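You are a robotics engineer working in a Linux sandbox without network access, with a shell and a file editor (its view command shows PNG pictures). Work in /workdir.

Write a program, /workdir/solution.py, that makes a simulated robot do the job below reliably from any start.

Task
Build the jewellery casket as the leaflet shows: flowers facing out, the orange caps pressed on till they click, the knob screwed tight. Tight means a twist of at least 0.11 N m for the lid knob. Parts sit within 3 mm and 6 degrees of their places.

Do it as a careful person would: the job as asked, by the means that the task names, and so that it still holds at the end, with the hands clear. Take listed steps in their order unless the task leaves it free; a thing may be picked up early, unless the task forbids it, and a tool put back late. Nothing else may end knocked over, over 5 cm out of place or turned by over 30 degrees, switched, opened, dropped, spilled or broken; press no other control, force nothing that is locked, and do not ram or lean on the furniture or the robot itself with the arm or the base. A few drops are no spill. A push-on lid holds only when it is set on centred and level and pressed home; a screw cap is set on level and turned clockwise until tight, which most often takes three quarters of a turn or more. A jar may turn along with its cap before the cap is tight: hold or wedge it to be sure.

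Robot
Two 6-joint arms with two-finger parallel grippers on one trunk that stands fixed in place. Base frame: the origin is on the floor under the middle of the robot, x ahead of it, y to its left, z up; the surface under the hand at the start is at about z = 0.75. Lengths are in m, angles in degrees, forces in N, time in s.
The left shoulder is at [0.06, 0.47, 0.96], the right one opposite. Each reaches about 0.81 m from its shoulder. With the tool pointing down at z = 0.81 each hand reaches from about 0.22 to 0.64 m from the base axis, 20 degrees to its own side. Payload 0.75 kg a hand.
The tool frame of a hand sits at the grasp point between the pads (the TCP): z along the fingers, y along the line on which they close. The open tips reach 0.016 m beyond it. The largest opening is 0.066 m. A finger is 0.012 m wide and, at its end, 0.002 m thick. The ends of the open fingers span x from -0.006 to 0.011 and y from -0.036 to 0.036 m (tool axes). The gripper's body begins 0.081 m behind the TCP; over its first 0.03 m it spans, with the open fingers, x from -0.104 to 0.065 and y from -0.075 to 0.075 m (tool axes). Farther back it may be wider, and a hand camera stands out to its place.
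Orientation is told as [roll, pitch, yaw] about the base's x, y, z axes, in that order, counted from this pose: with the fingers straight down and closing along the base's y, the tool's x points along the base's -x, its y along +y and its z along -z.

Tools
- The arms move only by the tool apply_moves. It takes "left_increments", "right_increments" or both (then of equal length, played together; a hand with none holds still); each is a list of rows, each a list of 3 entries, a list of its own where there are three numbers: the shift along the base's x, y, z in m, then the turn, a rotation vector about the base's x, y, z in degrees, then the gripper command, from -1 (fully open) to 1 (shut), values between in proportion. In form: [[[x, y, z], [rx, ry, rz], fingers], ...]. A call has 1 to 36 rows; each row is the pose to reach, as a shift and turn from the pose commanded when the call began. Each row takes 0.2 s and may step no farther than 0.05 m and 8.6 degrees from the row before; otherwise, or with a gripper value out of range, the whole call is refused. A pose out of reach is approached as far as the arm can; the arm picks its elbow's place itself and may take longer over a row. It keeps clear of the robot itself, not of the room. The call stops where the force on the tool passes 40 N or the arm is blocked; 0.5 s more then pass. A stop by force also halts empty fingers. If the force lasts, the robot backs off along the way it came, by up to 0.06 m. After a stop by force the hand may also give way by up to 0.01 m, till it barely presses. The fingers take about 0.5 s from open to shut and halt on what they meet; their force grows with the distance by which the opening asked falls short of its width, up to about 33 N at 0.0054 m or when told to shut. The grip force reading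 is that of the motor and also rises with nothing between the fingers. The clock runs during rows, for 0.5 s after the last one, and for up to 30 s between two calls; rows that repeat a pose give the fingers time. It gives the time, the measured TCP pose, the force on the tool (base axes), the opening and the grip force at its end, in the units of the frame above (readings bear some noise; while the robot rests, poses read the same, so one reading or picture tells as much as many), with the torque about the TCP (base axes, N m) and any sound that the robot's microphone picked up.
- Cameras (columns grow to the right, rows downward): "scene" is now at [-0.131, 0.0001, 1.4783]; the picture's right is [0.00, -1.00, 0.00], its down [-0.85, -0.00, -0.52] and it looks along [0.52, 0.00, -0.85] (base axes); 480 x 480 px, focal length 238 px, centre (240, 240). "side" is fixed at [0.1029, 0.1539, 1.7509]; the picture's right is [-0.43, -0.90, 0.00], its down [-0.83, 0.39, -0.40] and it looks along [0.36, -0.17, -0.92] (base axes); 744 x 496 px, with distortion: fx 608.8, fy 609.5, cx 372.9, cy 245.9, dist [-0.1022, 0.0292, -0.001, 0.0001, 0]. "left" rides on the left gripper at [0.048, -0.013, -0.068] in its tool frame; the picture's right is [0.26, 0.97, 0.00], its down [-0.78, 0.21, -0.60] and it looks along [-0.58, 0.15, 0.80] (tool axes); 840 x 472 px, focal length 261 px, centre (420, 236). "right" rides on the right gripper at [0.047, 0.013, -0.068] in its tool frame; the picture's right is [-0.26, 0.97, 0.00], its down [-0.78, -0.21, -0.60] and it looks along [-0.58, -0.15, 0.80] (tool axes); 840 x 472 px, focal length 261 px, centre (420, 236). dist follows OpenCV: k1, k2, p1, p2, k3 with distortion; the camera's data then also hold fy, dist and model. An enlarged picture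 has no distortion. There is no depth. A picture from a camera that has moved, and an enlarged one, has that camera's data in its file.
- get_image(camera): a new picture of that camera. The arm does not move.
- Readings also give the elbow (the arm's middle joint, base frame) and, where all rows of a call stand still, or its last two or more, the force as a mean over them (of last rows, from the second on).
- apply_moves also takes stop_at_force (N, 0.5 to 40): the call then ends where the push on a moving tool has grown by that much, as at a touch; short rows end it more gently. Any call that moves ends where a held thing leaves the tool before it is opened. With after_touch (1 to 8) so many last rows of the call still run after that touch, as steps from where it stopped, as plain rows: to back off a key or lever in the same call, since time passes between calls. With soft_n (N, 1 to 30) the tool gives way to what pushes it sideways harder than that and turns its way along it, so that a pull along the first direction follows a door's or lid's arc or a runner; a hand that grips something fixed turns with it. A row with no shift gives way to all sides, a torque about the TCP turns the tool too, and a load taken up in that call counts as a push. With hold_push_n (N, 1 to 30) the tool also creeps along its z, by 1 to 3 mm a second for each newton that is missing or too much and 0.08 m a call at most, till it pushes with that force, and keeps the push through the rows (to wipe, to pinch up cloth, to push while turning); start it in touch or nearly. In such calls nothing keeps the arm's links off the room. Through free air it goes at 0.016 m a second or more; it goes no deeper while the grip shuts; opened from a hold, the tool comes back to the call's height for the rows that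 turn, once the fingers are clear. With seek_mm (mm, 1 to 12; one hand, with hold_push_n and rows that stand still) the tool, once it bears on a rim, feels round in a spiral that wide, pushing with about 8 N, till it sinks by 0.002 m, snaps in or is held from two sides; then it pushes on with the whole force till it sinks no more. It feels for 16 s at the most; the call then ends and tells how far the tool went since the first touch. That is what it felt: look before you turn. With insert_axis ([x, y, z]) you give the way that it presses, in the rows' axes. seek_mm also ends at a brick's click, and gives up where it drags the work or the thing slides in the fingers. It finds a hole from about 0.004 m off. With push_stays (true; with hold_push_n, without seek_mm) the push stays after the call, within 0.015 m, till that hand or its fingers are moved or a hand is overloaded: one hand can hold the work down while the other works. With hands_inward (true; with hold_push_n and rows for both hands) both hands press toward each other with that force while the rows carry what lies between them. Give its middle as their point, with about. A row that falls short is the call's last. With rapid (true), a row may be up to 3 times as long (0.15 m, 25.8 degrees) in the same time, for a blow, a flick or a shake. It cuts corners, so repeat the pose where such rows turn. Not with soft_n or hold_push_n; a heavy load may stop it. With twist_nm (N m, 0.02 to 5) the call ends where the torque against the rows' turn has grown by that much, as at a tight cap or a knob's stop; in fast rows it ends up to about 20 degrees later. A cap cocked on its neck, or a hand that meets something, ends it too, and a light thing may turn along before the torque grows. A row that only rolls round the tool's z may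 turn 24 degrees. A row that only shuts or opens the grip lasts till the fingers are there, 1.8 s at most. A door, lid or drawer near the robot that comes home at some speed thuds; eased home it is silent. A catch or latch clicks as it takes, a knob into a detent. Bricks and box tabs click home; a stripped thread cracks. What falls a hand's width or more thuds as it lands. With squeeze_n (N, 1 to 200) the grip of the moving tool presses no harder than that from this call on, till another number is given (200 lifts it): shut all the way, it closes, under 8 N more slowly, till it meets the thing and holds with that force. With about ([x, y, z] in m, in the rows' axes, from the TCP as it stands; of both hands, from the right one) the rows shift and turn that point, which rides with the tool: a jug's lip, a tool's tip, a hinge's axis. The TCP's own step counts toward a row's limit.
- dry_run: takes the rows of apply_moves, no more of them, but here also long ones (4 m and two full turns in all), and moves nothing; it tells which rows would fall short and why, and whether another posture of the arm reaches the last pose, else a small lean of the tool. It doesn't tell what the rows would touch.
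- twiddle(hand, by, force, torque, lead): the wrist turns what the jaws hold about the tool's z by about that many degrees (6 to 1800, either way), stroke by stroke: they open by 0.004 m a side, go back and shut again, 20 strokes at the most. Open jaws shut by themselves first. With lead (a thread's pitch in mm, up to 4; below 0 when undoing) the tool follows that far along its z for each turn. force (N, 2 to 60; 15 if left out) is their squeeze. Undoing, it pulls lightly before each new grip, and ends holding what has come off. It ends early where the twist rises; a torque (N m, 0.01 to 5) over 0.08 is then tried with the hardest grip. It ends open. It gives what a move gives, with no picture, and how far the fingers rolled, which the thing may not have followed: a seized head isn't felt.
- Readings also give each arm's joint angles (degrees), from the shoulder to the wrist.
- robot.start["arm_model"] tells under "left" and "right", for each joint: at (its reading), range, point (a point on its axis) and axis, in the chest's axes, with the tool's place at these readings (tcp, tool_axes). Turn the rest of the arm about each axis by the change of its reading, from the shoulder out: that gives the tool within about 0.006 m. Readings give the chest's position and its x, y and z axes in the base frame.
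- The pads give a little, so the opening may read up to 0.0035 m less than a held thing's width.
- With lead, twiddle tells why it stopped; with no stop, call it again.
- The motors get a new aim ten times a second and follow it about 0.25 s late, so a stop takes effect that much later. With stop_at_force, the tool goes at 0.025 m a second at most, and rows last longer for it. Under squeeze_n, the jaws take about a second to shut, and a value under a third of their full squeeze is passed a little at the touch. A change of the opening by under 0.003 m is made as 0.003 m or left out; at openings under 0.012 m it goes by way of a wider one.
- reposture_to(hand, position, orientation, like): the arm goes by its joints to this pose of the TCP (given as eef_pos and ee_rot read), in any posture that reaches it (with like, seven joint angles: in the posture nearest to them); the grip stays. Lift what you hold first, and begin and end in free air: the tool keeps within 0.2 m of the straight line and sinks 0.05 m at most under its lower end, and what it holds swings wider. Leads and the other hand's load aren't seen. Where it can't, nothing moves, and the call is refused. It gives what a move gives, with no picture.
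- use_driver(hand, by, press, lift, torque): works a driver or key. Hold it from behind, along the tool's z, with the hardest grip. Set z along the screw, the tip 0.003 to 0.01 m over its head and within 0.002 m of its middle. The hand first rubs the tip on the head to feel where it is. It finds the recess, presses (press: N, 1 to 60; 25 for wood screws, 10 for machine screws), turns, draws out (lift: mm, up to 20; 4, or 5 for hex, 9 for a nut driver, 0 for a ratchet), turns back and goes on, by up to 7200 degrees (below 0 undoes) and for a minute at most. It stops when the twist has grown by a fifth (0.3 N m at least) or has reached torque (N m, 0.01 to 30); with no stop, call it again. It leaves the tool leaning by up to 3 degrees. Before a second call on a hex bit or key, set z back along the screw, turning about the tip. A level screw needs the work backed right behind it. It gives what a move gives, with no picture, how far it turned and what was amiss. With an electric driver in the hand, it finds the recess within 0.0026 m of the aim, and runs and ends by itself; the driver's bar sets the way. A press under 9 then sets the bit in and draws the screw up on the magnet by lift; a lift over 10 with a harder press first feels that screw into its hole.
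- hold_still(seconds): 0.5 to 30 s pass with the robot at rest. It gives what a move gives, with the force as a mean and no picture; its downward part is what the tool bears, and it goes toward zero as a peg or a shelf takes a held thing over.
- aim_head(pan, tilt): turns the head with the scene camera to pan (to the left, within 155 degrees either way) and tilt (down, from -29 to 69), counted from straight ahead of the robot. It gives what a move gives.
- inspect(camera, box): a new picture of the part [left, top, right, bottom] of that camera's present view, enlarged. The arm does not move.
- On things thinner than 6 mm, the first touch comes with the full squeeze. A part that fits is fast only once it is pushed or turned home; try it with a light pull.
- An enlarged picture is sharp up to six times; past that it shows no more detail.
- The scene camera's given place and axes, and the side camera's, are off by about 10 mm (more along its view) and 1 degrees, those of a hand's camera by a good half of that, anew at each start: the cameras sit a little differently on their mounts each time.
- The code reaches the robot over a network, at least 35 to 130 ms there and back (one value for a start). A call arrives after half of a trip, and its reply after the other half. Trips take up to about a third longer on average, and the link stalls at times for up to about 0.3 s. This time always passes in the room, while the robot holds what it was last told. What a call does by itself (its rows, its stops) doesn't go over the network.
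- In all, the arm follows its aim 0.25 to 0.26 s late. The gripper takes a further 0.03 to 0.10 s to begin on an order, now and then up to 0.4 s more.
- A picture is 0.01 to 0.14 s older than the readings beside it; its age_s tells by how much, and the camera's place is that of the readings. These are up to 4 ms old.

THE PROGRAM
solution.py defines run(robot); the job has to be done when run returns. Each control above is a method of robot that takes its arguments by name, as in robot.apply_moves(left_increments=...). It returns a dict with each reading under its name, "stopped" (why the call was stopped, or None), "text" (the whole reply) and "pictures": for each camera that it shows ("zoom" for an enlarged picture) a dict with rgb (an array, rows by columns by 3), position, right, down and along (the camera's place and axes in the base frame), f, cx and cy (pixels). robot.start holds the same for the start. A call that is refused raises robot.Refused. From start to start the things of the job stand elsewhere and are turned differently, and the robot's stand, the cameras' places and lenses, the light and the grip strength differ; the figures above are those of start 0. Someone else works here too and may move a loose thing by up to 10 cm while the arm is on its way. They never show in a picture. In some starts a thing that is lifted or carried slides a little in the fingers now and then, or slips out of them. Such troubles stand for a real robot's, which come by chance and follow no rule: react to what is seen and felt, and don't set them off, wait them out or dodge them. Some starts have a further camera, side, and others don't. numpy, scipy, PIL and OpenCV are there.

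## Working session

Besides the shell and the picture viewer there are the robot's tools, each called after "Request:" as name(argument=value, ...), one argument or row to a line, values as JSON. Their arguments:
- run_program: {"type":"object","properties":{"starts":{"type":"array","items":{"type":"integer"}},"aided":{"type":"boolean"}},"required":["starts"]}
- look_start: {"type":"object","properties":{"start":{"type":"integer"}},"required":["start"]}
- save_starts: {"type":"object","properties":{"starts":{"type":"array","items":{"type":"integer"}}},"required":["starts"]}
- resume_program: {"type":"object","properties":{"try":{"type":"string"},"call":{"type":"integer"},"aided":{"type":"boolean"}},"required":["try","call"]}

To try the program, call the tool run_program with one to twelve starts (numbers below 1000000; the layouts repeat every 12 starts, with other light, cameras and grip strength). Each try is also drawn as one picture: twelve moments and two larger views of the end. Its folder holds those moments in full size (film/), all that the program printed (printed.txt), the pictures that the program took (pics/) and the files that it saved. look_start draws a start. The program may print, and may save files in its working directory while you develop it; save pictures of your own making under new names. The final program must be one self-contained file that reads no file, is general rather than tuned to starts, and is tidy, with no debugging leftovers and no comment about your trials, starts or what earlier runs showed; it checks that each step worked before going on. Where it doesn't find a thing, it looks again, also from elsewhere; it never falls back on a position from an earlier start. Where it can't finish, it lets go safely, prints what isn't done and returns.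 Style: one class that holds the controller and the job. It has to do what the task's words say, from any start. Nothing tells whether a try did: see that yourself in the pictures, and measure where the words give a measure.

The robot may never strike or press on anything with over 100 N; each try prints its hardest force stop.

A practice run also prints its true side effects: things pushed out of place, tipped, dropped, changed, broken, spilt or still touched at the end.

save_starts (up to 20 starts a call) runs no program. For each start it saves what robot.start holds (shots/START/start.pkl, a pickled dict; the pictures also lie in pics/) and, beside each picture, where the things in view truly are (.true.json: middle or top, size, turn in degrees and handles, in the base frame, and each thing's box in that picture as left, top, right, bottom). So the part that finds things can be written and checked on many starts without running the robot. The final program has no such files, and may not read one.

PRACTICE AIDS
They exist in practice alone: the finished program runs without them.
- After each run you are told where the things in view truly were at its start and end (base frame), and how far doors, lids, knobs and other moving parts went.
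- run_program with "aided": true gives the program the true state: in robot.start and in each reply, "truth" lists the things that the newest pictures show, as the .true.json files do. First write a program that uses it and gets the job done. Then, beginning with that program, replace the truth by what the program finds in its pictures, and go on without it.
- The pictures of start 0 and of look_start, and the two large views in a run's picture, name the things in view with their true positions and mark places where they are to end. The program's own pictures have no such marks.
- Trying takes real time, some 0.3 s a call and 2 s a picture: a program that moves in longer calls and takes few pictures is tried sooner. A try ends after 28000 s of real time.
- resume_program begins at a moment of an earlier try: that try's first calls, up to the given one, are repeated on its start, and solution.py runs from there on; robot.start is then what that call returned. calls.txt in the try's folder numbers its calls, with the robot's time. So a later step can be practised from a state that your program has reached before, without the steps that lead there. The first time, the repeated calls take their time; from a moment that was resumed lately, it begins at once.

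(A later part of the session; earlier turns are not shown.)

Request:
run_program(
  starts=[84,85,86,87,88,89,90,91,92,93,94,95],
)

```text
start 84: the program ran to its end; ended at 1262 s after 829 calls; force stops 0; side effects: none; picture: runs/027_start84/film.png
truly, at the start (base frame, m): long painted panel middle [0.606, 0.275, 0.783], turned -90.0 degrees; long painted panel middle [0.551, 0.275, 0.783], turned -90.0 degrees; short painted panel middle [0.606, -0.125, 0.783], turned -90.0 degrees; short painted panel middle [0.546, -0.125, 0.783], turned -90.0 degrees; long divider middle [0.496, 0.275, 0.779], turned -90.0 degrees; short divider middle [0.606, -0.25, 0.779], turned -90.0 degrees; short divider middle [0.546, -0.25, 0.779], turned -90.0 degrees; painted lid middle [0.369, 0.277, 0.78], turned 99.0 degrees; corner cap middle [0.518, -0.133, 0.767], turned 121.0 degrees; corner cap middle [0.354, -0.186, 0.767], turned -173.0 degrees; corner cap middle [0.384, -0.125, 0.767], turned 76.0 degrees; corner cap middle [0.574, -0.242, 0.767], turned 153.0 degrees; lid knob middle [0.345, 0.035, 0.769], turned -127.0 degrees; grey project board middle [0.491, 0.05, 0.759], turned -90.0 degrees; casket frame middle [0.536, 0.05, 0.792], turned -90.0 degrees
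truly, at the end (base frame, m): long painted panel middle [0.487, 0.049, 0.793], turned -90.0 degrees; long painted panel middle [0.587, 0.049, 0.793], turned 90.0 degrees; short painted panel middle [0.537, 0.124, 0.793], turned 180.0 degrees; short painted panel middle [0.537, -0.026, 0.793], turned 0.0 degrees; long divider middle [0.537, 0.049, 0.789], turned -90.0 degrees; short divider middle [0.537, 0.074, 0.789], turned -1.0 degrees; short divider middle [0.537, 0.023, 0.789], turned 0.0 degrees; painted lid middle [0.537, 0.048, 0.822], turned -91.0 degrees; corner cap middle [0.587, -0.026, 0.829], turned 168.0 degrees; corner cap middle [0.487, 0.124, 0.829], turned -82.0 degrees; corner cap middle [0.587, 0.124, 0.829], turned 88.0 degrees; corner cap middle [0.487, -0.026, 0.829], turned -162.0 degrees; lid knob middle [0.537, 0.048, 0.839], turned -33.0 degrees; painted t-shirt middle [0.453, 0.589, 0.782], its own corners (two of the hem, then the upper outer ends) [[0.374, 0.585, 0.751], [0.446, 0.593, 0.751], [0.502, 0.491, 0.751], [0.398, 0.666, 0.751]], the middle of its top edge [0.537, 0.567, 0.755], 20% lying open; polishing cloth middle [0.471, -0.605, 0.768], its own corners [[0.403, -0.53, 0.755], [0.385, -0.613, 0.756], [0.552, -0.627, 0.751], [0.512, -0.507, 0.751]], 24% lying open

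start 85: the program ran to its end; ended at 1325 s after 867 calls; force stops 0; side effects: none; picture: runs/027_start85/film.png
truly, at the start (base frame, m): long painted panel middle [0.606, 0.325, 0.783], turned -90.0 degrees; long painted panel middle [0.551, 0.325, 0.783], turned -90.0 degrees; short painted panel middle [0.606, -0.075, 0.783], turned -90.0 degrees; short painted panel middle [0.546, -0.075, 0.783], turned -90.0 degrees; long divider middle [0.496, 0.325, 0.779], turned -90.0 degrees; short divider middle [0.606, -0.2, 0.779], turned -90.0 degrees; short divider middle [0.546, -0.2, 0.779], turned -90.0 degrees; painted lid middle [0.386, 0.397, 0.778], turned -135.0 degrees; corner cap middle [0.504, -0.032, 0.767], turned 142.0 degrees; corner cap middle [0.571, -0.215, 0.767], turned -11.0 degrees; corner cap middle [0.516, -0.075, 0.767], turned -130.0 degrees; corner cap middle [0.388, -0.211, 0.767], turned 82.0 degrees; lid knob middle [0.454, -0.047, 0.769], turned 17.0 degrees; grey project board middle [0.491, 0.1, 0.759], turned -90.0 degrees; casket frame middle [0.536, 0.1, 0.792], turned -90.0 degrees; casket leaflet middle [0.74, 0.13, 0.874], turned -90.0 degrees
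truly, at the end (base frame, m): long painted panel middle [0.487, 0.098, 0.793], turned -90.0 degrees; long painted panel middle [0.588, 0.098, 0.793], turned 90.0 degrees; short painted panel middle [0.537, 0.174, 0.793], turned -180.0 degrees; short painted panel middle [0.538, 0.023, 0.793], turned 0.0 degrees; long divider middle [0.537, 0.099, 0.789], turned -90.0 degrees; short divider middle [0.538, 0.125, 0.789], turned 0.0 degrees; short divider middle [0.538, 0.075, 0.789], turned -1.0 degrees; painted lid middle [0.539, 0.097, 0.822], turned -90.0 degrees; corner cap middle [0.487, 0.173, 0.829], turned -178.0 degrees; corner cap middle [0.488, 0.023, 0.829], turned 34.0 degrees; corner cap middle [0.588, 0.023, 0.829], turned -114.0 degrees; corner cap middle [0.587, 0.173, 0.829], turned 91.0 degrees; lid knob middle [0.539, 0.097, 0.839], turned -129.0 degrees; painted t-shirt middle [0.453, 0.639, 0.782], its own corners (two of the hem, then the upper outer ends) [[0.374, 0.635, 0.751], [0.446, 0.643, 0.751], [0.502, 0.541, 0.751], [0.398, 0.716, 0.751]], the middle of its top edge [0.537, 0.617, 0.755], 20% lying open; polishing cloth middle [0.471, -0.555, 0.768], its own corners [[0.403, -0.48, 0.755], [0.385, -0.563, 0.756], [0.553, -0.576, 0.751], [0.512, -0.457, 0.751]], 24% lying open

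start 86: the program ran to its end; ended at 1244 s after 809 calls; force stops 0; side effects: none; picture: runs/027_start86/film.png
truly, at the start (base frame, m): long painted panel middle [0.556, 0.325, 0.783], turned -90.0 degrees; long painted panel middle [0.501, 0.325, 0.783], turned -90.0 degrees; short painted panel middle [0.556, -0.075, 0.783], turned -90.0 degrees; short painted panel middle [0.496, -0.075, 0.783], turned -90.0 degrees; long divider middle [0.446, 0.325, 0.779], turned -90.0 degrees; short divider middle [0.556, -0.2, 0.779], turned -90.0 degrees; short divider middle [0.496, -0.2, 0.779], turned -90.0 degrees; painted lid middle [0.356, 0.325, 0.78], turned -90.0 degrees; corner cap middle [0.387, -0.055, 0.767], turned -131.0 degrees; corner cap middle [0.358, -0.119, 0.767], turned -81.0 degrees; corner cap middle [0.422, -0.04, 0.767], turned -117.0 degrees; corner cap middle [0.355, -0.177, 0.767], turned 37.0 degrees; lid knob middle [0.639, -0.245, 0.761], turned -28.0 degrees; grey project board middle [0.441, 0.1, 0.759], turned -90.0 degrees; casket frame middle [0.486, 0.1, 0.792], turned -90.0 degrees; casket leaflet middle [0.69, 0.13, 0.874], turned -90.0 degrees
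truly, at the end (base frame, m): long painted panel middle [0.437, 0.099, 0.793], turned -90.0 degrees; long painted panel middle [0.537, 0.1, 0.793], turned 90.0 degrees; short painted panel middle [0.487, 0.175, 0.793], turned -180.0 degrees; short painted panel middle [0.487, 0.024, 0.793], turned 0.0 degrees; long divider middle [0.487, 0.098, 0.789], turned -90.0 degrees; short divider middle [0.487, 0.124, 0.789], turned 0.0 degrees; short divider middle [0.487, 0.074, 0.789], turned 0.0 degrees; painted lid middle [0.488, 0.099, 0.822], turned -90.0 degrees; corner cap middle [0.537, 0.025, 0.829], turned -154.0 degrees; corner cap middle [0.437, 0.175, 0.829], turned -155.0 degrees; corner cap middle [0.537, 0.175, 0.829], turned 146.0 degrees; corner cap middle [0.437, 0.025, 0.829], turned -157.0 degrees; lid knob middle [0.488, 0.099, 0.839], turned 166.0 degrees; painted t-shirt middle [0.403, 0.639, 0.782], its own corners (two of the hem, then the upper outer ends) [[0.324, 0.635, 0.751], [0.396, 0.643, 0.751], [0.452, 0.541, 0.751], [0.348, 0.716, 0.751]], the middle of its top edge [0.487, 0.617, 0.755], 20% lying open; polishing cloth middle [0.421, -0.555, 0.768], its own corners [[0.353, -0.48, 0.755], [0.335, -0.563, 0.756], [0.503, -0.576, 0.751], [0.462, -0.457, 0.751]], 24% lying open; pencil middle [0.53, 0.72, 0.754], turned -86.0 degrees

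start 87: the program ran to its end; ended at 1107 s after 768 calls; force stops 0; side effects: none; picture: runs/027_start87/film.png
truly, at the start (base frame, m): long painted panel middle [0.506, 0.425, 0.783], turned -90.0 degrees; long painted panel middle [0.451, 0.425, 0.783], turned -90.0 degrees; short painted panel middle [0.506, 0.025, 0.783], turned -90.0 degrees; short painted panel middle [0.446, 0.025, 0.783], turned -90.0 degrees; long divider middle [0.396, 0.425, 0.779], turned -90.0 degrees; short divider middle [0.506, -0.1, 0.779], turned -90.0 degrees; short divider middle [0.446, -0.1, 0.779], turned -90.0 degrees; painted lid middle [0.277, 0.372, 0.779], turned -84.0 degrees; corner cap middle [0.413, 0.019, 0.767], turned 142.0 degrees; corner cap middle [0.298, -0.088, 0.767], turned -16.0 degrees; corner cap middle [0.239, 0.081, 0.767], turned 180.0 degrees; corner cap middle [0.518, -0.168, 0.767], turned -7.0 degrees; lid knob middle [0.238, 0.165, 0.769], turned 132.0 degrees; casket leaflet middle [0.64, 0.23, 0.874], turned -90.0 degrees; casket frame middle [0.436, 0.2, 0.792], turned -90.0 degrees; grey project board middle [0.391, 0.2, 0.759], turned -90.0 degrees
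truly, at the end (base frame, m): long painted panel middle [0.487, 0.199, 0.793], turned 90.0 degrees; long painted panel middle [0.386, 0.199, 0.793], turned -90.0 degrees; short painted panel middle [0.436, 0.124, 0.793], turned 0.0 degrees; short painted panel middle [0.436, 0.275, 0.793], turned 180.0 degrees; long divider middle [0.436, 0.199, 0.789], turned -90.0 degrees; short divider middle [0.436, 0.223, 0.789], turned -1.0 degrees; painted lid middle [0.437, 0.198, 0.822], turned -91.0 degrees; corner cap middle [0.486, 0.124, 0.829], turned 127.0 degrees; corner cap middle [0.486, 0.274, 0.829], turned 119.0 degrees; corner cap middle [0.386, 0.124, 0.829], turned -163.0 degrees; corner cap middle [0.386, 0.274, 0.829], turned 38.0 degrees; lid knob middle [0.437, 0.198, 0.839], turned -18.0 degrees; polishing cloth middle [0.371, -0.455, 0.768], its own corners [[0.303, -0.38, 0.755], [0.285, -0.463, 0.756], [0.453, -0.476, 0.751], [0.412, -0.357, 0.751]], 24% lying open; painted t-shirt middle [0.353, 0.739, 0.782], its own corners (two of the hem, then the upper outer ends) [[0.274, 0.735, 0.751], [0.346, 0.743, 0.751], [0.402, 0.641, 0.751], [0.298, 0.816, 0.751]], the middle of its top edge [0.437, 0.717, 0.755], 20% lying open

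start 88: the program ran to its end; ended at 1295 s after 865 calls; force stops 0; side effects: none; picture: runs/027_start88/film.png
truly, at the start (base frame, m): long painted panel middle [0.506, 0.225, 0.783], turned -90.0 degrees; long painted panel middle [0.451, 0.225, 0.783], turned -90.0 degrees; short painted panel middle [0.506, -0.175, 0.783], turned -90.0 degrees; short painted panel middle [0.446, -0.175, 0.783], turned -90.0 degrees; long divider middle [0.396, 0.225, 0.779], turned -90.0 degrees; short divider middle [0.506, -0.3, 0.779], turned -90.0 degrees; short divider middle [0.446, -0.3, 0.779], turned -90.0 degrees; painted lid middle [0.321, 0.303, 0.777], turned -81.0 degrees; corner cap middle [0.395, -0.137, 0.767], turned -64.0 degrees; corner cap middle [0.243, -0.021, 0.767], turned 126.0 degrees; corner cap middle [0.304, -0.323, 0.767], turned -41.0 degrees; corner cap middle [0.273, -0.156, 0.767], turned 124.0 degrees; lid knob middle [0.266, -0.213, 0.769], turned -77.0 degrees; casket frame middle [0.436, 0.0, 0.792], turned -90.0 degrees; grey project board middle [0.391, 0.0, 0.759], turned -90.0 degrees; casket leaflet middle [0.64, 0.03, 0.874], turned -90.0 degrees
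truly, at the end (base frame, m): long painted panel middle [0.386, 0.001, 0.793], turned -91.0 degrees; long painted panel middle [0.487, -0.001, 0.793], turned 89.0 degrees; short painted panel middle [0.434, -0.076, 0.793], turned -1.0 degrees; short painted panel middle [0.438, 0.075, 0.793], turned 179.0 degrees; long divider middle [0.437, 0.0, 0.789], turned -91.0 degrees; short divider middle [0.438, 0.025, 0.789], turned 178.0 degrees; short divider middle [0.437, -0.025, 0.789], turned 178.0 degrees; painted lid middle [0.436, -0.001, 0.822], turned -92.0 degrees; corner cap middle [0.385, -0.074, 0.829], turned -65.0 degrees; corner cap middle [0.488, 0.074, 0.829], turned 140.0 degrees; corner cap middle [0.485, -0.076, 0.829], turned 168.0 degrees; corner cap middle [0.388, 0.076, 0.829], turned -40.0 degrees; lid knob middle [0.436, -0.001, 0.839], turned -49.0 degrees; painted t-shirt middle [0.353, 0.539, 0.782], its own corners (two of the hem, then the upper outer ends) [[0.274, 0.535, 0.751], [0.346, 0.543, 0.751], [0.402, 0.441, 0.751], [0.298, 0.616, 0.751]], the middle of its top edge [0.437, 0.517, 0.755], 20% lying open; polishing cloth middle [0.371, -0.655, 0.768], its own corners [[0.303, -0.58, 0.755], [0.284, -0.663, 0.756], [0.452, -0.677, 0.751], [0.412, -0.557, 0.751]], 24% lying open; pencil middle [0.48, 0.62, 0.754], turned -86.0 degrees

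start 89: the program ran to its end; ended at 1107 s after 778 calls; force stops 0; side effects: none; picture: runs/027_start89/film.png
truly, at the start (base frame, m): long painted panel middle [0.506, 0.325, 0.783], turned -90.0 degrees; long painted panel middle [0.451, 0.325, 0.783], turned -90.0 degrees; short painted panel middle [0.506, -0.075, 0.783], turned -90.0 degrees; short painted panel middle [0.446, -0.075, 0.783], turned -90.0 degrees; long divider middle [0.396, 0.325, 0.779], turned -90.0 degrees; short divider middle [0.506, -0.2, 0.779], turned -90.0 degrees; short divider middle [0.446, -0.2, 0.779], turned -90.0 degrees; painted lid middle [0.308, 0.304, 0.78], turned -105.0 degrees; corner cap middle [0.301, -0.224, 0.767], turned 123.0 degrees; corner cap middle [0.398, -0.124, 0.767], turned 71.0 degrees; corner cap middle [0.334, 0.013, 0.767], turned -95.0 degrees; corner cap middle [0.357, -0.025, 0.767], turned 34.0 degrees; lid knob middle [0.348, -0.088, 0.769], turned -174.0 degrees; grey project board middle [0.391, 0.1, 0.759], turned -90.0 degrees; casket frame middle [0.436, 0.1, 0.792], turned -90.0 degrees; blue paint jar lid middle [0.625, -0.175, 0.785], turned -80.0 degrees
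truly, at the end (base frame, m): long painted panel middle [0.487, 0.098, 0.793], turned 88.0 degrees; long painted panel middle [0.386, 0.101, 0.793], turned -92.0 degrees; short painted panel middle [0.435, 0.025, 0.793], turned -2.0 degrees; short painted panel middle [0.439, 0.175, 0.793], turned 178.0 degrees; long divider middle [0.437, 0.099, 0.789], turned -92.0 degrees; short divider middle [0.438, 0.123, 0.789], turned -3.0 degrees; short divider middle [0.436, 0.073, 0.789], turned -2.0 degrees; painted lid middle [0.437, 0.099, 0.822], turned -92.0 degrees; corner cap middle [0.389, 0.176, 0.829], turned 162.0 degrees; corner cap middle [0.489, 0.173, 0.829], turned 171.0 degrees; corner cap middle [0.384, 0.026, 0.829], turned -111.0 degrees; corner cap middle [0.484, 0.024, 0.829], turned 3.0 degrees; lid knob middle [0.437, 0.099, 0.839], turned 6.0 degrees; painted t-shirt middle [0.353, 0.639, 0.782], its own corners (two of the hem, then the upper outer ends) [[0.274, 0.635, 0.751], [0.346, 0.643, 0.751], [0.402, 0.541, 0.751], [0.298, 0.716, 0.751]], the middle of its top edge [0.437, 0.617, 0.755], 20% lying open; polishing cloth middle [0.371, -0.555, 0.768], its own corners [[0.303, -0.48, 0.755], [0.285, -0.563, 0.756], [0.453, -0.576, 0.751], [0.412, -0.457, 0.751]], 24% lying open; pencil middle [0.48, 0.72, 0.754], turned -86.0 degrees

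start 90: the program ran to its end; ended at 1194 s after 787 calls; force stops 0; side effects: none; picture: runs/027_start90/film.png
truly, at the start (base frame, m): long painted panel middle [0.556, 0.325, 0.783], turned -90.0 degrees; long painted panel middle [0.501, 0.325, 0.783], turned -90.0 degrees; short painted panel middle [0.556, -0.075, 0.783], turned -90.0 degrees; short painted panel middle [0.496, -0.075, 0.783], turned -90.0 degrees; long divider middle [0.446, 0.325, 0.779], turned -90.0 degrees; short divider middle [0.556, -0.2, 0.779], turned -90.0 degrees; short divider middle [0.496, -0.2, 0.779], turned -90.0 degrees; painted lid middle [0.371, 0.367, 0.78], turned 93.0 degrees; corner cap middle [0.454, -0.06, 0.767], turned 103.0 degrees; corner cap middle [0.316, -0.077, 0.767], turned -110.0 degrees; corner cap middle [0.39, -0.2, 0.767], turned 174.0 degrees; corner cap middle [0.344, -0.229, 0.767], turned -11.0 degrees; lid knob middle [0.465, -0.221, 0.769], turned -20.0 degrees; grey project board middle [0.441, 0.1, 0.759], turned -90.0 degrees; casket frame middle [0.486, 0.1, 0.792], turned -90.0 degrees; blue paint jar lid middle [0.675, -0.175, 0.785], turned -80.0 degrees
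truly, at the end (base frame, m): long painted panel middle [0.436, 0.102, 0.793], turned -92.0 degrees; long painted panel middle [0.536, 0.098, 0.793], turned 88.0 degrees; short painted panel middle [0.489, 0.175, 0.793], turned 178.0 degrees; short painted panel middle [0.484, 0.025, 0.793], turned -2.0 degrees; long divider middle [0.487, 0.1, 0.789], turned 88.0 degrees; short divider middle [0.488, 0.125, 0.789], turned -1.0 degrees; short divider middle [0.486, 0.074, 0.789], turned -2.0 degrees; painted lid middle [0.486, 0.1, 0.822], turned -93.0 degrees; corner cap middle [0.539, 0.173, 0.829], turned 143.0 degrees; corner cap middle [0.533, 0.023, 0.829], turned -122.0 degrees; corner cap middle [0.433, 0.027, 0.829], turned -22.0 degrees; corner cap middle [0.439, 0.177, 0.829], turned 34.0 degrees; lid knob middle [0.486, 0.1, 0.839], turned -128.0 degrees; painted t-shirt middle [0.403, 0.639, 0.782], its own corners (two of the hem, then the upper outer ends) [[0.324, 0.635, 0.751], [0.396, 0.643, 0.751], [0.452, 0.541, 0.751], [0.348, 0.716, 0.751]], the middle of its top edge [0.487, 0.617, 0.755], 20% lying open; polishing cloth middle [0.421, -0.555, 0.768], its own corners [[0.353, -0.48, 0.755], [0.335, -0.563, 0.756], [0.503, -0.576, 0.751], [0.462, -0.457, 0.751]], 24% lying open; pencil middle [0.53, 0.72, 0.754], turned -86.0 degrees

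start 91: the program ran to its end; ended at 1076 s after 749 calls; force stops 0; side effects: none; picture: runs/027_start91/film.png
truly, at the start (base frame, m): long painted panel middle [0.506, 0.375, 0.783], turned -90.0 degrees; long painted panel middle [0.451, 0.375, 0.783], turned -90.0 degrees; short painted panel middle [0.506, -0.025, 0.783], turned -90.0 degrees; short painted panel middle [0.446, -0.025, 0.783], turned -90.0 degrees; long divider middle [0.396, 0.375, 0.779], turned -90.0 degrees; short divider middle [0.506, -0.15, 0.779], turned -90.0 degrees; short divider middle [0.446, -0.15, 0.779], turned -90.0 degrees; painted lid middle [0.289, 0.354, 0.78], turned -56.0 degrees; corner cap middle [0.324, -0.182, 0.767], turned -95.0 degrees; corner cap middle [0.395, -0.2, 0.767], turned -118.0 degrees; corner cap middle [0.326, 0.06, 0.767], turned 24.0 degrees; corner cap middle [0.414, -0.053, 0.767], turned 73.0 degrees; lid knob middle [0.289, 0.021, 0.769], turned -177.0 degrees; casket frame middle [0.436, 0.15, 0.792], turned -90.0 degrees; grey project board middle [0.391, 0.15, 0.759], turned -90.0 degrees; casket leaflet middle [0.64, 0.18, 0.874], turned -90.0 degrees
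truly, at the end (base frame, m): long painted panel middle [0.487, 0.149, 0.793], turned 90.0 degrees; long painted panel middle [0.387, 0.15, 0.793], turned -90.0 degrees; short painted panel middle [0.437, 0.074, 0.793], turned 0.0 degrees; short painted panel middle [0.437, 0.225, 0.793], turned 180.0 degrees; long divider middle [0.437, 0.149, 0.789], turned -90.0 degrees; short divider middle [0.438, 0.174, 0.789], turned 0.0 degrees; short divider middle [0.438, 0.124, 0.789], turned 0.0 degrees; painted lid middle [0.438, 0.149, 0.822], turned -91.0 degrees; corner cap middle [0.487, 0.225, 0.829], turned -125.0 degrees; corner cap middle [0.387, 0.225, 0.829], turned -74.0 degrees; corner cap middle [0.487, 0.075, 0.829], turned 24.0 degrees; corner cap middle [0.387, 0.075, 0.829], turned -30.0 degrees; lid knob middle [0.438, 0.149, 0.839], turned 18.0 degrees; polishing cloth middle [0.371, -0.505, 0.768], its own corners [[0.303, -0.43, 0.755], [0.285, -0.513, 0.756], [0.453, -0.526, 0.751], [0.412, -0.407, 0.751]], 24% lying open; painted t-shirt middle [0.353, 0.689, 0.782], its own corners (two of the hem, then the upper outer ends) [[0.274, 0.685, 0.751], [0.346, 0.693, 0.751], [0.402, 0.591, 0.751], [0.298, 0.766, 0.751]], the middle of its top edge [0.437, 0.667, 0.755], 20% lying open; pencil middle [0.48, 0.77, 0.754], turned -86.0 degrees

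start 92: the program ran to its end; ended at 1204 s after 811 calls; force stops 0; side effects: none; picture: runs/027_start92/film.png
truly, at the start (base frame, m): long painted panel middle [0.556, 0.275, 0.783], turned -90.0 degrees; long painted panel middle [0.501, 0.275, 0.783], turned -90.0 degrees; short painted panel middle [0.556, -0.125, 0.783], turned -90.0 degrees; short painted panel middle [0.496, -0.125, 0.783], turned -90.0 degrees; long divider middle [0.446, 0.275, 0.779], turned -90.0 degrees; short divider middle [0.556, -0.25, 0.779], turned -90.0 degrees; short divider middle [0.496, -0.25, 0.779], turned -90.0 degrees; painted lid middle [0.324, 0.227, 0.78], turned -101.0 degrees; corner cap middle [0.318, -0.238, 0.767], turned 137.0 degrees; corner cap middle [0.378, -0.109, 0.767], turned 100.0 degrees; corner cap middle [0.377, -0.197, 0.767], turned -111.0 degrees; corner cap middle [0.415, -0.119, 0.767], turned -65.0 degrees; lid knob middle [0.414, -0.302, 0.769], turned 140.0 degrees; grey project board middle [0.441, 0.05, 0.759], turned -90.0 degrees; casket frame middle [0.486, 0.05, 0.792], turned -90.0 degrees; cotton bud middle [0.635, -0.31, 0.752], turned 70.0 degrees
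truly, at the end (base frame, m): long painted panel middle [0.437, 0.049, 0.793], turned -90.0 degrees; long painted panel middle [0.537, 0.049, 0.793], turned 90.0 degrees; short painted panel middle [0.488, 0.123, 0.793], turned 180.0 degrees; short painted panel middle [0.487, -0.027, 0.793], turned 0.0 degrees; long divider middle [0.487, 0.048, 0.789], turned -90.0 degrees; short divider middle [0.487, 0.073, 0.789], turned 1.0 degrees; short divider middle [0.487, 0.023, 0.789], turned 1.0 degrees; painted lid middle [0.488, 0.048, 0.822], turned -91.0 degrees; corner cap middle [0.537, -0.026, 0.829], turned -28.0 degrees; corner cap middle [0.537, 0.124, 0.829], turned 58.0 degrees; corner cap middle [0.437, -0.026, 0.829], turned 114.0 degrees; corner cap middle [0.437, 0.124, 0.829], turned 10.0 degrees; lid knob middle [0.488, 0.048, 0.839], turned 139.0 degrees; painted t-shirt middle [0.403, 0.589, 0.782], its own corners (two of the hem, then the upper outer ends) [[0.324, 0.585, 0.751], [0.396, 0.593, 0.751], [0.452, 0.491, 0.751], [0.348, 0.666, 0.751]], the middle of its top edge [0.487, 0.567, 0.755], 20% lying open; polishing cloth middle [0.421, -0.605, 0.768], its own corners [[0.353, -0.53, 0.755], [0.335, -0.613, 0.756], [0.502, -0.627, 0.751], [0.462, -0.507, 0.751]], 24% lying open; pencil middle [0.53, 0.67, 0.754], turned -86.0 degrees

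start 93: the program ran to its end; ended at 1384 s after 884 calls; force stops 0; side effects: none; picture: runs/027_start93/film.png
truly, at the start (base frame, m): long painted panel middle [0.606, 0.225, 0.783], turned -90.0 degrees; long painted panel middle [0.551, 0.225, 0.783], turned -90.0 degrees; short painted panel middle [0.606, -0.175, 0.783], turned -90.0 degrees; short painted panel middle [0.546, -0.175, 0.783], turned -90.0 degrees; long divider middle [0.496, 0.225, 0.779], turned -90.0 degrees; short divider middle [0.606, -0.3, 0.779], turned -90.0 degrees; short divider middle [0.546, -0.3, 0.779], turned -90.0 degrees; painted lid middle [0.398, 0.302, 0.777], turned -167.0 degrees; corner cap middle [0.35, -0.167, 0.767], turned -118.0 degrees; corner cap middle [0.665, -0.251, 0.758], turned -80.0 degrees; corner cap middle [0.492, -0.345, 0.767], turned -94.0 degrees; corner cap middle [0.415, -0.402, 0.759], turned -93.0 degrees; lid knob middle [0.359, -0.121, 0.769], turned 90.0 degrees; grey project board middle [0.491, 0.0, 0.759], turned -90.0 degrees; casket frame middle [0.536, 0.0, 0.792], turned -90.0 degrees; cotton bud middle [0.685, -0.36, 0.752], turned 70.0 degrees
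truly, at the end (base frame, m): long painted panel middle [0.486, 0.001, 0.793], turned -91.0 degrees; long painted panel middle [0.587, 0.0, 0.793], turned 89.0 degrees; short painted panel middle [0.536, -0.075, 0.793], turned -1.0 degrees; short painted panel middle [0.538, 0.076, 0.793], turned 179.0 degrees; long divider middle [0.537, 0.001, 0.789], turned -91.0 degrees; short divider middle [0.537, -0.024, 0.789], turned 179.0 degrees; short divider middle [0.537, 0.026, 0.789], turned 1.0 degrees; painted lid middle [0.536, 0.001, 0.823], turned -92.0 degrees; corner cap middle [0.587, 0.075, 0.829], turned -44.0 degrees; corner cap middle [0.485, -0.074, 0.829], turned -83.0 degrees; corner cap middle [0.487, 0.076, 0.829], turned 55.0 degrees; corner cap middle [0.585, -0.075, 0.829], turned 67.0 degrees; lid knob middle [0.536, 0.001, 0.839], turned -17.0 degrees; painted t-shirt middle [0.453, 0.539, 0.782], its own corners (two of the hem, then the upper outer ends) [[0.374, 0.535, 0.751], [0.446, 0.543, 0.751], [0.502, 0.441, 0.751], [0.398, 0.616, 0.751]], the middle of its top edge [0.537, 0.517, 0.755], 20% lying open; polishing cloth middle [0.471, -0.655, 0.768], its own corners [[0.403, -0.58, 0.755], [0.384, -0.663, 0.756], [0.552, -0.677, 0.751], [0.512, -0.557, 0.751]], 24% lying open

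start 94: the program ran to its end; ended at 1113 s after 759 calls; force stops 0; side effects: none; picture: runs/027_start94/film.png
truly, at the start (base frame, m): long painted panel middle [0.506, 0.375, 0.783], turned -90.0 degrees; long painted panel middle [0.451, 0.375, 0.783], turned -90.0 degrees; short painted panel middle [0.506, -0.025, 0.783], turned -90.0 degrees; short painted panel middle [0.446, -0.025, 0.783], turned -90.0 degrees; long divider middle [0.396, 0.375, 0.779], turned -90.0 degrees; short divider middle [0.506, -0.15, 0.779], turned -90.0 degrees; short divider middle [0.446, -0.15, 0.779], turned -90.0 degrees; painted lid middle [0.288, 0.468, 0.77], turned -175.0 degrees; corner cap middle [0.287, -0.108, 0.767], turned 125.0 degrees; corner cap middle [0.329, -0.098, 0.767], turned -16.0 degrees; corner cap middle [0.289, 0.052, 0.767], turned -167.0 degrees; corner cap middle [0.418, 0.016, 0.767], turned -24.0 degrees; lid knob middle [0.348, -0.199, 0.769], turned -122.0 degrees; grey project board middle [0.391, 0.15, 0.759], turned -90.0 degrees; casket frame middle [0.436, 0.15, 0.792], turned -90.0 degrees; blue paint jar lid middle [0.625, -0.125, 0.785], turned -80.0 degrees
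truly, at the end (base frame, m): long painted panel middle [0.487, 0.148, 0.793], turned 90.0 degrees; long painted panel middle [0.386, 0.15, 0.793], turned -90.0 degrees; short painted panel middle [0.436, 0.074, 0.793], turned 0.0 degrees; short painted panel middle [0.437, 0.224, 0.793], turned 180.0 degrees; long divider middle [0.437, 0.149, 0.789], turned -90.0 degrees; short divider middle [0.437, 0.174, 0.789], turned -1.0 degrees; short divider middle [0.437, 0.124, 0.789], turned -1.0 degrees; painted lid middle [0.438, 0.148, 0.822], turned -90.0 degrees; corner cap middle [0.387, 0.224, 0.829], turned -51.0 degrees; corner cap middle [0.386, 0.074, 0.829], turned -2.0 degrees; corner cap middle [0.486, 0.074, 0.829], turned 113.0 degrees; corner cap middle [0.487, 0.224, 0.829], turned 171.0 degrees; lid knob middle [0.438, 0.148, 0.839], turned -18.0 degrees; polishing cloth middle [0.371, -0.505, 0.768], its own corners [[0.303, -0.43, 0.755], [0.285, -0.513, 0.756], [0.453, -0.526, 0.751], [0.412, -0.407, 0.751]], 24% lying open; painted t-shirt middle [0.353, 0.689, 0.782], its own corners (two of the hem, then the upper outer ends) [[0.274, 0.685, 0.751], [0.346, 0.693, 0.751], [0.402, 0.591, 0.751], [0.298, 0.766, 0.751]], the middle of its top edge [0.437, 0.667, 0.755], 20% lying open; pencil middle [0.48, 0.77, 0.754], turned -86.0 degrees

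start 95: the program ran to its end; ended at 1275 s after 844 calls; force stops 0; side effects: none; picture: runs/027_start95/film.png
truly, at the start (base frame, m): long painted panel middle [0.556, 0.225, 0.783], turned -90.0 degrees; long painted panel middle [0.501, 0.225, 0.783], turned -90.0 degrees; short painted panel middle [0.556, -0.175, 0.783], turned -90.0 degrees; short painted panel middle [0.496, -0.175, 0.783], turned -90.0 degrees; long divider middle [0.446, 0.225, 0.779], turned -90.0 degrees; short divider middle [0.556, -0.3, 0.779], turned -90.0 degrees; short divider middle [0.496, -0.3, 0.779], turned -90.0 degrees; painted lid middle [0.367, 0.186, 0.78], turned 87.0 degrees; corner cap middle [0.314, -0.162, 0.767], turned 140.0 degrees; corner cap middle [0.349, -0.168, 0.767], turned -47.0 degrees; corner cap middle [0.525, -0.369, 0.767], turned 35.0 degrees; corner cap middle [0.464, -0.279, 0.767], turned 175.0 degrees; lid knob middle [0.378, -0.294, 0.769], turned 75.0 degrees; grey project board middle [0.441, 0.0, 0.759], turned -90.0 degrees; casket frame middle [0.486, 0.0, 0.792], turned -90.0 degrees; cotton bud middle [0.635, -0.36, 0.752], turned 70.0 degrees
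truly, at the end (base frame, m): long painted panel middle [0.436, 0.001, 0.793], turned -92.0 degrees; long painted panel middle [0.537, -0.002, 0.793], turned 88.0 degrees; short painted panel middle [0.485, -0.076, 0.793], turned -2.0 degrees; short painted panel middle [0.489, 0.075, 0.793], turned 178.0 degrees; long divider middle [0.487, 0.0, 0.789], turned -92.0 degrees; short divider middle [0.486, -0.025, 0.789], turned 179.0 degrees; short divider middle [0.488, 0.025, 0.789], turned -2.0 degrees; painted lid middle [0.487, -0.001, 0.822], turned -93.0 degrees; corner cap middle [0.539, 0.073, 0.829], turned -161.0 degrees; corner cap middle [0.439, 0.076, 0.829], turned 103.0 degrees; corner cap middle [0.434, -0.074, 0.829], turned 65.0 degrees; corner cap middle [0.534, -0.077, 0.829], turned 24.0 degrees; lid knob middle [0.487, -0.001, 0.839], turned 72.0 degrees; painted t-shirt middle [0.403, 0.539, 0.782], its own corners (two of the hem, then the upper outer ends) [[0.324, 0.535, 0.751], [0.396, 0.543, 0.751], [0.452, 0.441, 0.751], [0.348, 0.616, 0.751]], the middle of its top edge [0.487, 0.517, 0.755], 20% lying open; polishing cloth middle [0.421, -0.655, 0.768], its own corners [[0.353, -0.58, 0.755], [0.334, -0.663, 0.756], [0.502, -0.677, 0.751], [0.462, -0.557, 0.751]], 24% lying open; pencil middle [0.53, 0.62, 0.754], turned -86.0 degrees
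```

```bash
cd /workdir; ls runs/027_start87 runs/027_start87/film; ls runs/027_start87/pics | wc -l; tail -5 runs/027_start87/calls.txt | cut -c1-300; cat runs/027_start*/printed.txt | head
```

```text
runs/027_start87:
calls.txt
film
film.png
pics
printed.txt
solution.py

runs/027_start87/film:
00_0s.png
01_51s.png
02_117s.png
03_165s.png
04_265s.png
05_375s.png
06_459s.png
07_546s.png
08_655s.png
09_808s.png
10_1051s.png
11_1107s.png
372
764 1100.2 s apply_moves
765 1101.3 s hold_still
766 1101.4 s get_image
767 1101.6 s inspect
768 1106.7 s apply_moves
```

View /workdir/runs/027_start87/film.png

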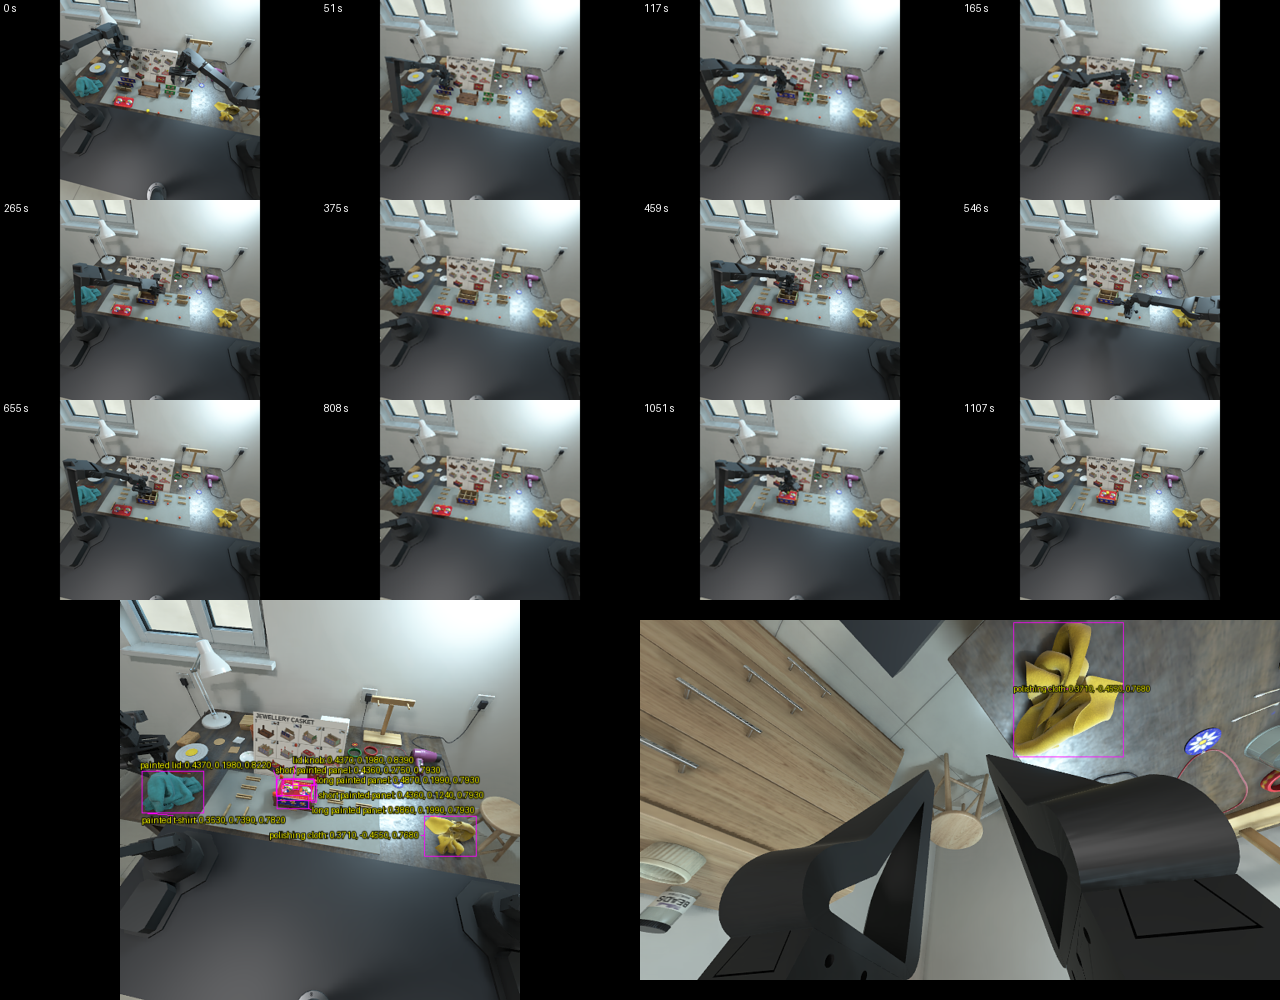

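```bash
cd /workdir; cmp solution.py dev/casket.py && echo same; wc -l solution.py; ls runs/027_start87; head -5 runs/027_start87/calls.txt; wc -l runs/027_start87/calls.txt; ls runs/027_start87/pics | grep png | tr '\n' ' ' | head -c 5000; ls runs/027_start87/film
```

```text
same
1699 solution.py
calls.txt
film
film.png
pics
printed.txt
solution.py
1 1.6 s reposture_to
2 4.0 s reposture_to
3 5.1 s aim_head
4 5.1 s get_image
5 6.3 s inspect
768 runs/027_start87/calls.txt
000_left.png 000_right.png 000_scene.png 000_side.png 005_scene.png 006_zoom.png 009_left.png 011_left.png 017_right.png 019_right.png 026_left.png 029_left.png 040_left.png 041_scene.png 042_zoom.png 045_left.png 046_scene.png 047_zoom.png 059_left.png 060_scene.png 061_zoom.png 076_left.png 080_left.png 083_left.png 092_left.png 093_scene.png 094_zoom.png 097_left.png 098_scene.png 099_zoom.png 114_left.png 115_scene.png 116_zoom.png 130_left.png 134_left.png 137_left.png 145_left.png 146_scene.png 147_zoom.png 150_left.png 151_scene.png 152_zoom.png 167_left.png 168_scene.png 169_zoom.png 183_left.png 187_left.png 190_left.png 199_left.png 200_scene.png 201_zoom.png 204_left.png 205_scene.png 206_zoom.png 218_left.png 219_scene.png 220_zoom.png 234_left.png 237_left.png 241_left.png 248_left.png 249_scene.png 250_zoom.png 253_left.png 254_scene.png 255_zoom.png 266_left.png 267_scene.png 268_zoom.png 275_left.png 276_scene.png 277_zoom.png 287_left.png 288_scene.png 289_zoom.png 297_left.png 302_right.png 305_right.png 313_right.png 314_scene.png 315_zoom.png 327_left.png 330_left.png 337_left.png 338_scene.png 339_zoom.png 342_left.png 343_scene.png 344_zoom.png 357_left.png 358_scene.png 359_zoom.png 370_left.png 371_scene.png 372_zoom.png 386_left.png 387_scene.png 388_zoom.png 399_left.png 404_right.png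 407_right.png 414_right.png 415_scene.png 416_zoom.png 427_left.png 430_left.png 438_left.png 439_scene.png 440_zoom.png 443_left.png 444_scene.png 445_zoom.png 456_left.png 457_scene.png 458_zoom.png 472_left.png 473_scene.png 474_zoom.png 490_left.png 491_scene.png 492_zoom.png 507_left.png 510_left.png 513_left.png 517_left.png 518_zoom.png 521_left.png 528_left.png 529_zoom.png 532_left.png 533_zoom.png 544_left.png 545_zoom.png 548_left.png 549_zoom.png 553_left.png 560_left.png 561_zoom.png 564_left.png 565_zoom.png 578_left.png 579_zoom.png 583_left.png 584_zoom.png 587_left.png 595_left.png 596_zoom.png 599_left.png 600_zoom.png 612_left.png 613_zoom.png 618_right.png 619_zoom.png 622_right.png 630_right.png 631_zoom.png 643_left.png 644_zoom.png 647_left.png 656_left.png 657_zoom.png 660_left.png 661_zoom.png 672_left.png 673_zoom.png 676_left.png 679_left.png 687_left.png 690_left.png 698_left.png 704_left.png 707_left.png 708_zoom.png 711_left.png 718_left.png 719_zoom.png 723_left.png 724_zoom.png 735_left.png 746_left.png 758_left.png 769_left.png 782_left.png 793_left.png 809_left.png 810_zoom.png 00_0s.png
01_51s.png
02_117s.png
03_165s.png
04_265s.png
05_375s.png
06_459s.png
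07_546s.png
08_655s.png
09_808s.png
10_1051s.png
11_1107s.png
```

View /workdir/runs/027_start87/pics/676_left.png

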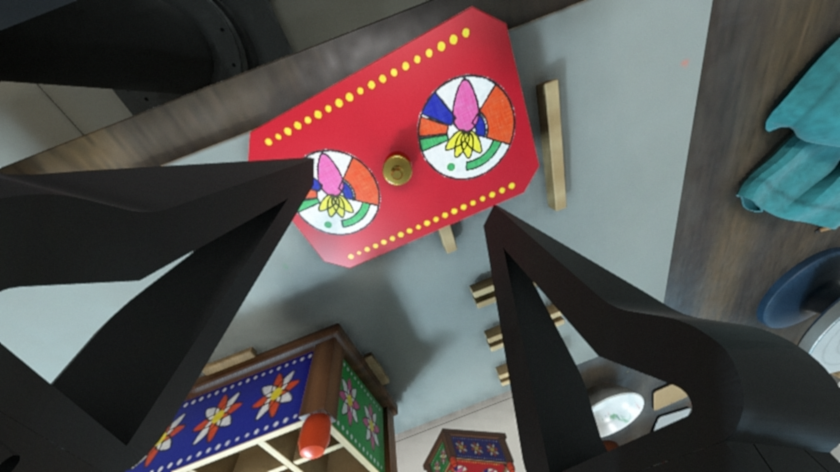

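View /workdir/runs/027_start87/pics/492_zoom.png

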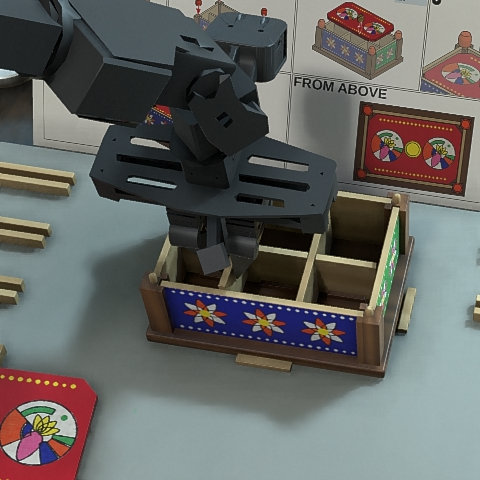

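View /workdir/runs/027_start87/pics/510_left.png

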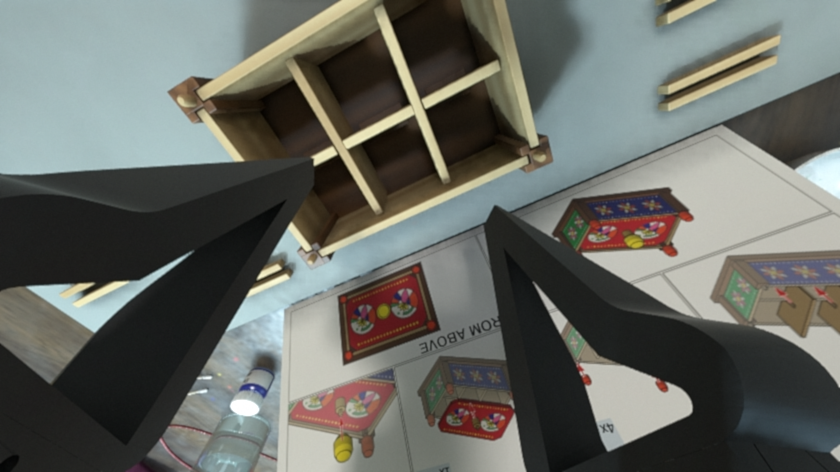

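View /workdir/runs/027_start87/film/08_655s.png

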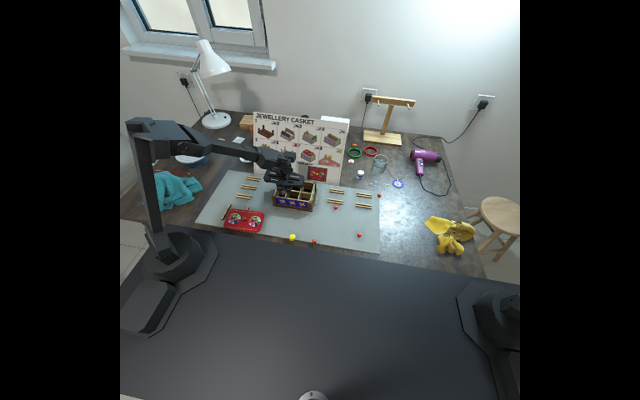

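```bash
cd /workdir; for d in runs/027_start*; do echo "$d printed: $(wc -c < $d/printed.txt) calls: $(wc -l < $d/calls.txt) twiddle: $(grep -c twiddle $d/calls.txt) last: $(tail -1 $d/calls.txt) $(cmp -s $d/solution.py solution.py && echo same-program)"; done; grep -nE "open\(|pickle|truth|imwrite|\.save\(|import " solution.py; grep -n -iE "start [0-9]|trial|earlier run|debug" solution.py
```

```text
runs/027_start84 printed: 0 calls: 829 twiddle: 0 last: 829 1262.4 s apply_moves same-program
runs/027_start85 printed: 0 calls: 867 twiddle: 0 last: 867 1324.9 s apply_moves same-program
runs/027_start86 printed: 0 calls: 809 twiddle: 0 last: 809 1244.3 s apply_moves same-program
runs/027_start87 printed: 0 calls: 768 twiddle: 0 last: 768 1106.7 s apply_moves same-program
runs/027_start88 printed: 0 calls: 865 twiddle: 0 last: 865 1295.3 s apply_moves same-program
runs/027_start89 printed: 0 calls: 778 twiddle: 0 last: 778 1107.3 s apply_moves same-program
runs/027_start90 printed: 0 calls: 787 twiddle: 0 last: 787 1193.9 s apply_moves same-program
runs/027_start91 printed: 0 calls: 749 twiddle: 0 last: 749 1076.3 s apply_moves same-program
runs/027_start92 printed: 0 calls: 811 twiddle: 0 last: 811 1204.4 s apply_moves same-program
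runs/027_start93 printed: 0 calls: 884 twiddle: 0 last: 884 1383.7 s apply_moves same-program
runs/027_start94 printed: 0 calls: 759 twiddle: 0 last: 759 1113.2 s apply_moves same-program
runs/027_start95 printed: 0 calls: 844 twiddle: 0 last: 844 1274.8 s apply_moves same-program
6:from collections import Counter
7:from contextlib import suppress
8:from itertools import product
9:from types import SimpleNamespace as Bag
11:import cv2
12:import numpy as np
13:from scipy.spatial.transform import Rotation
```

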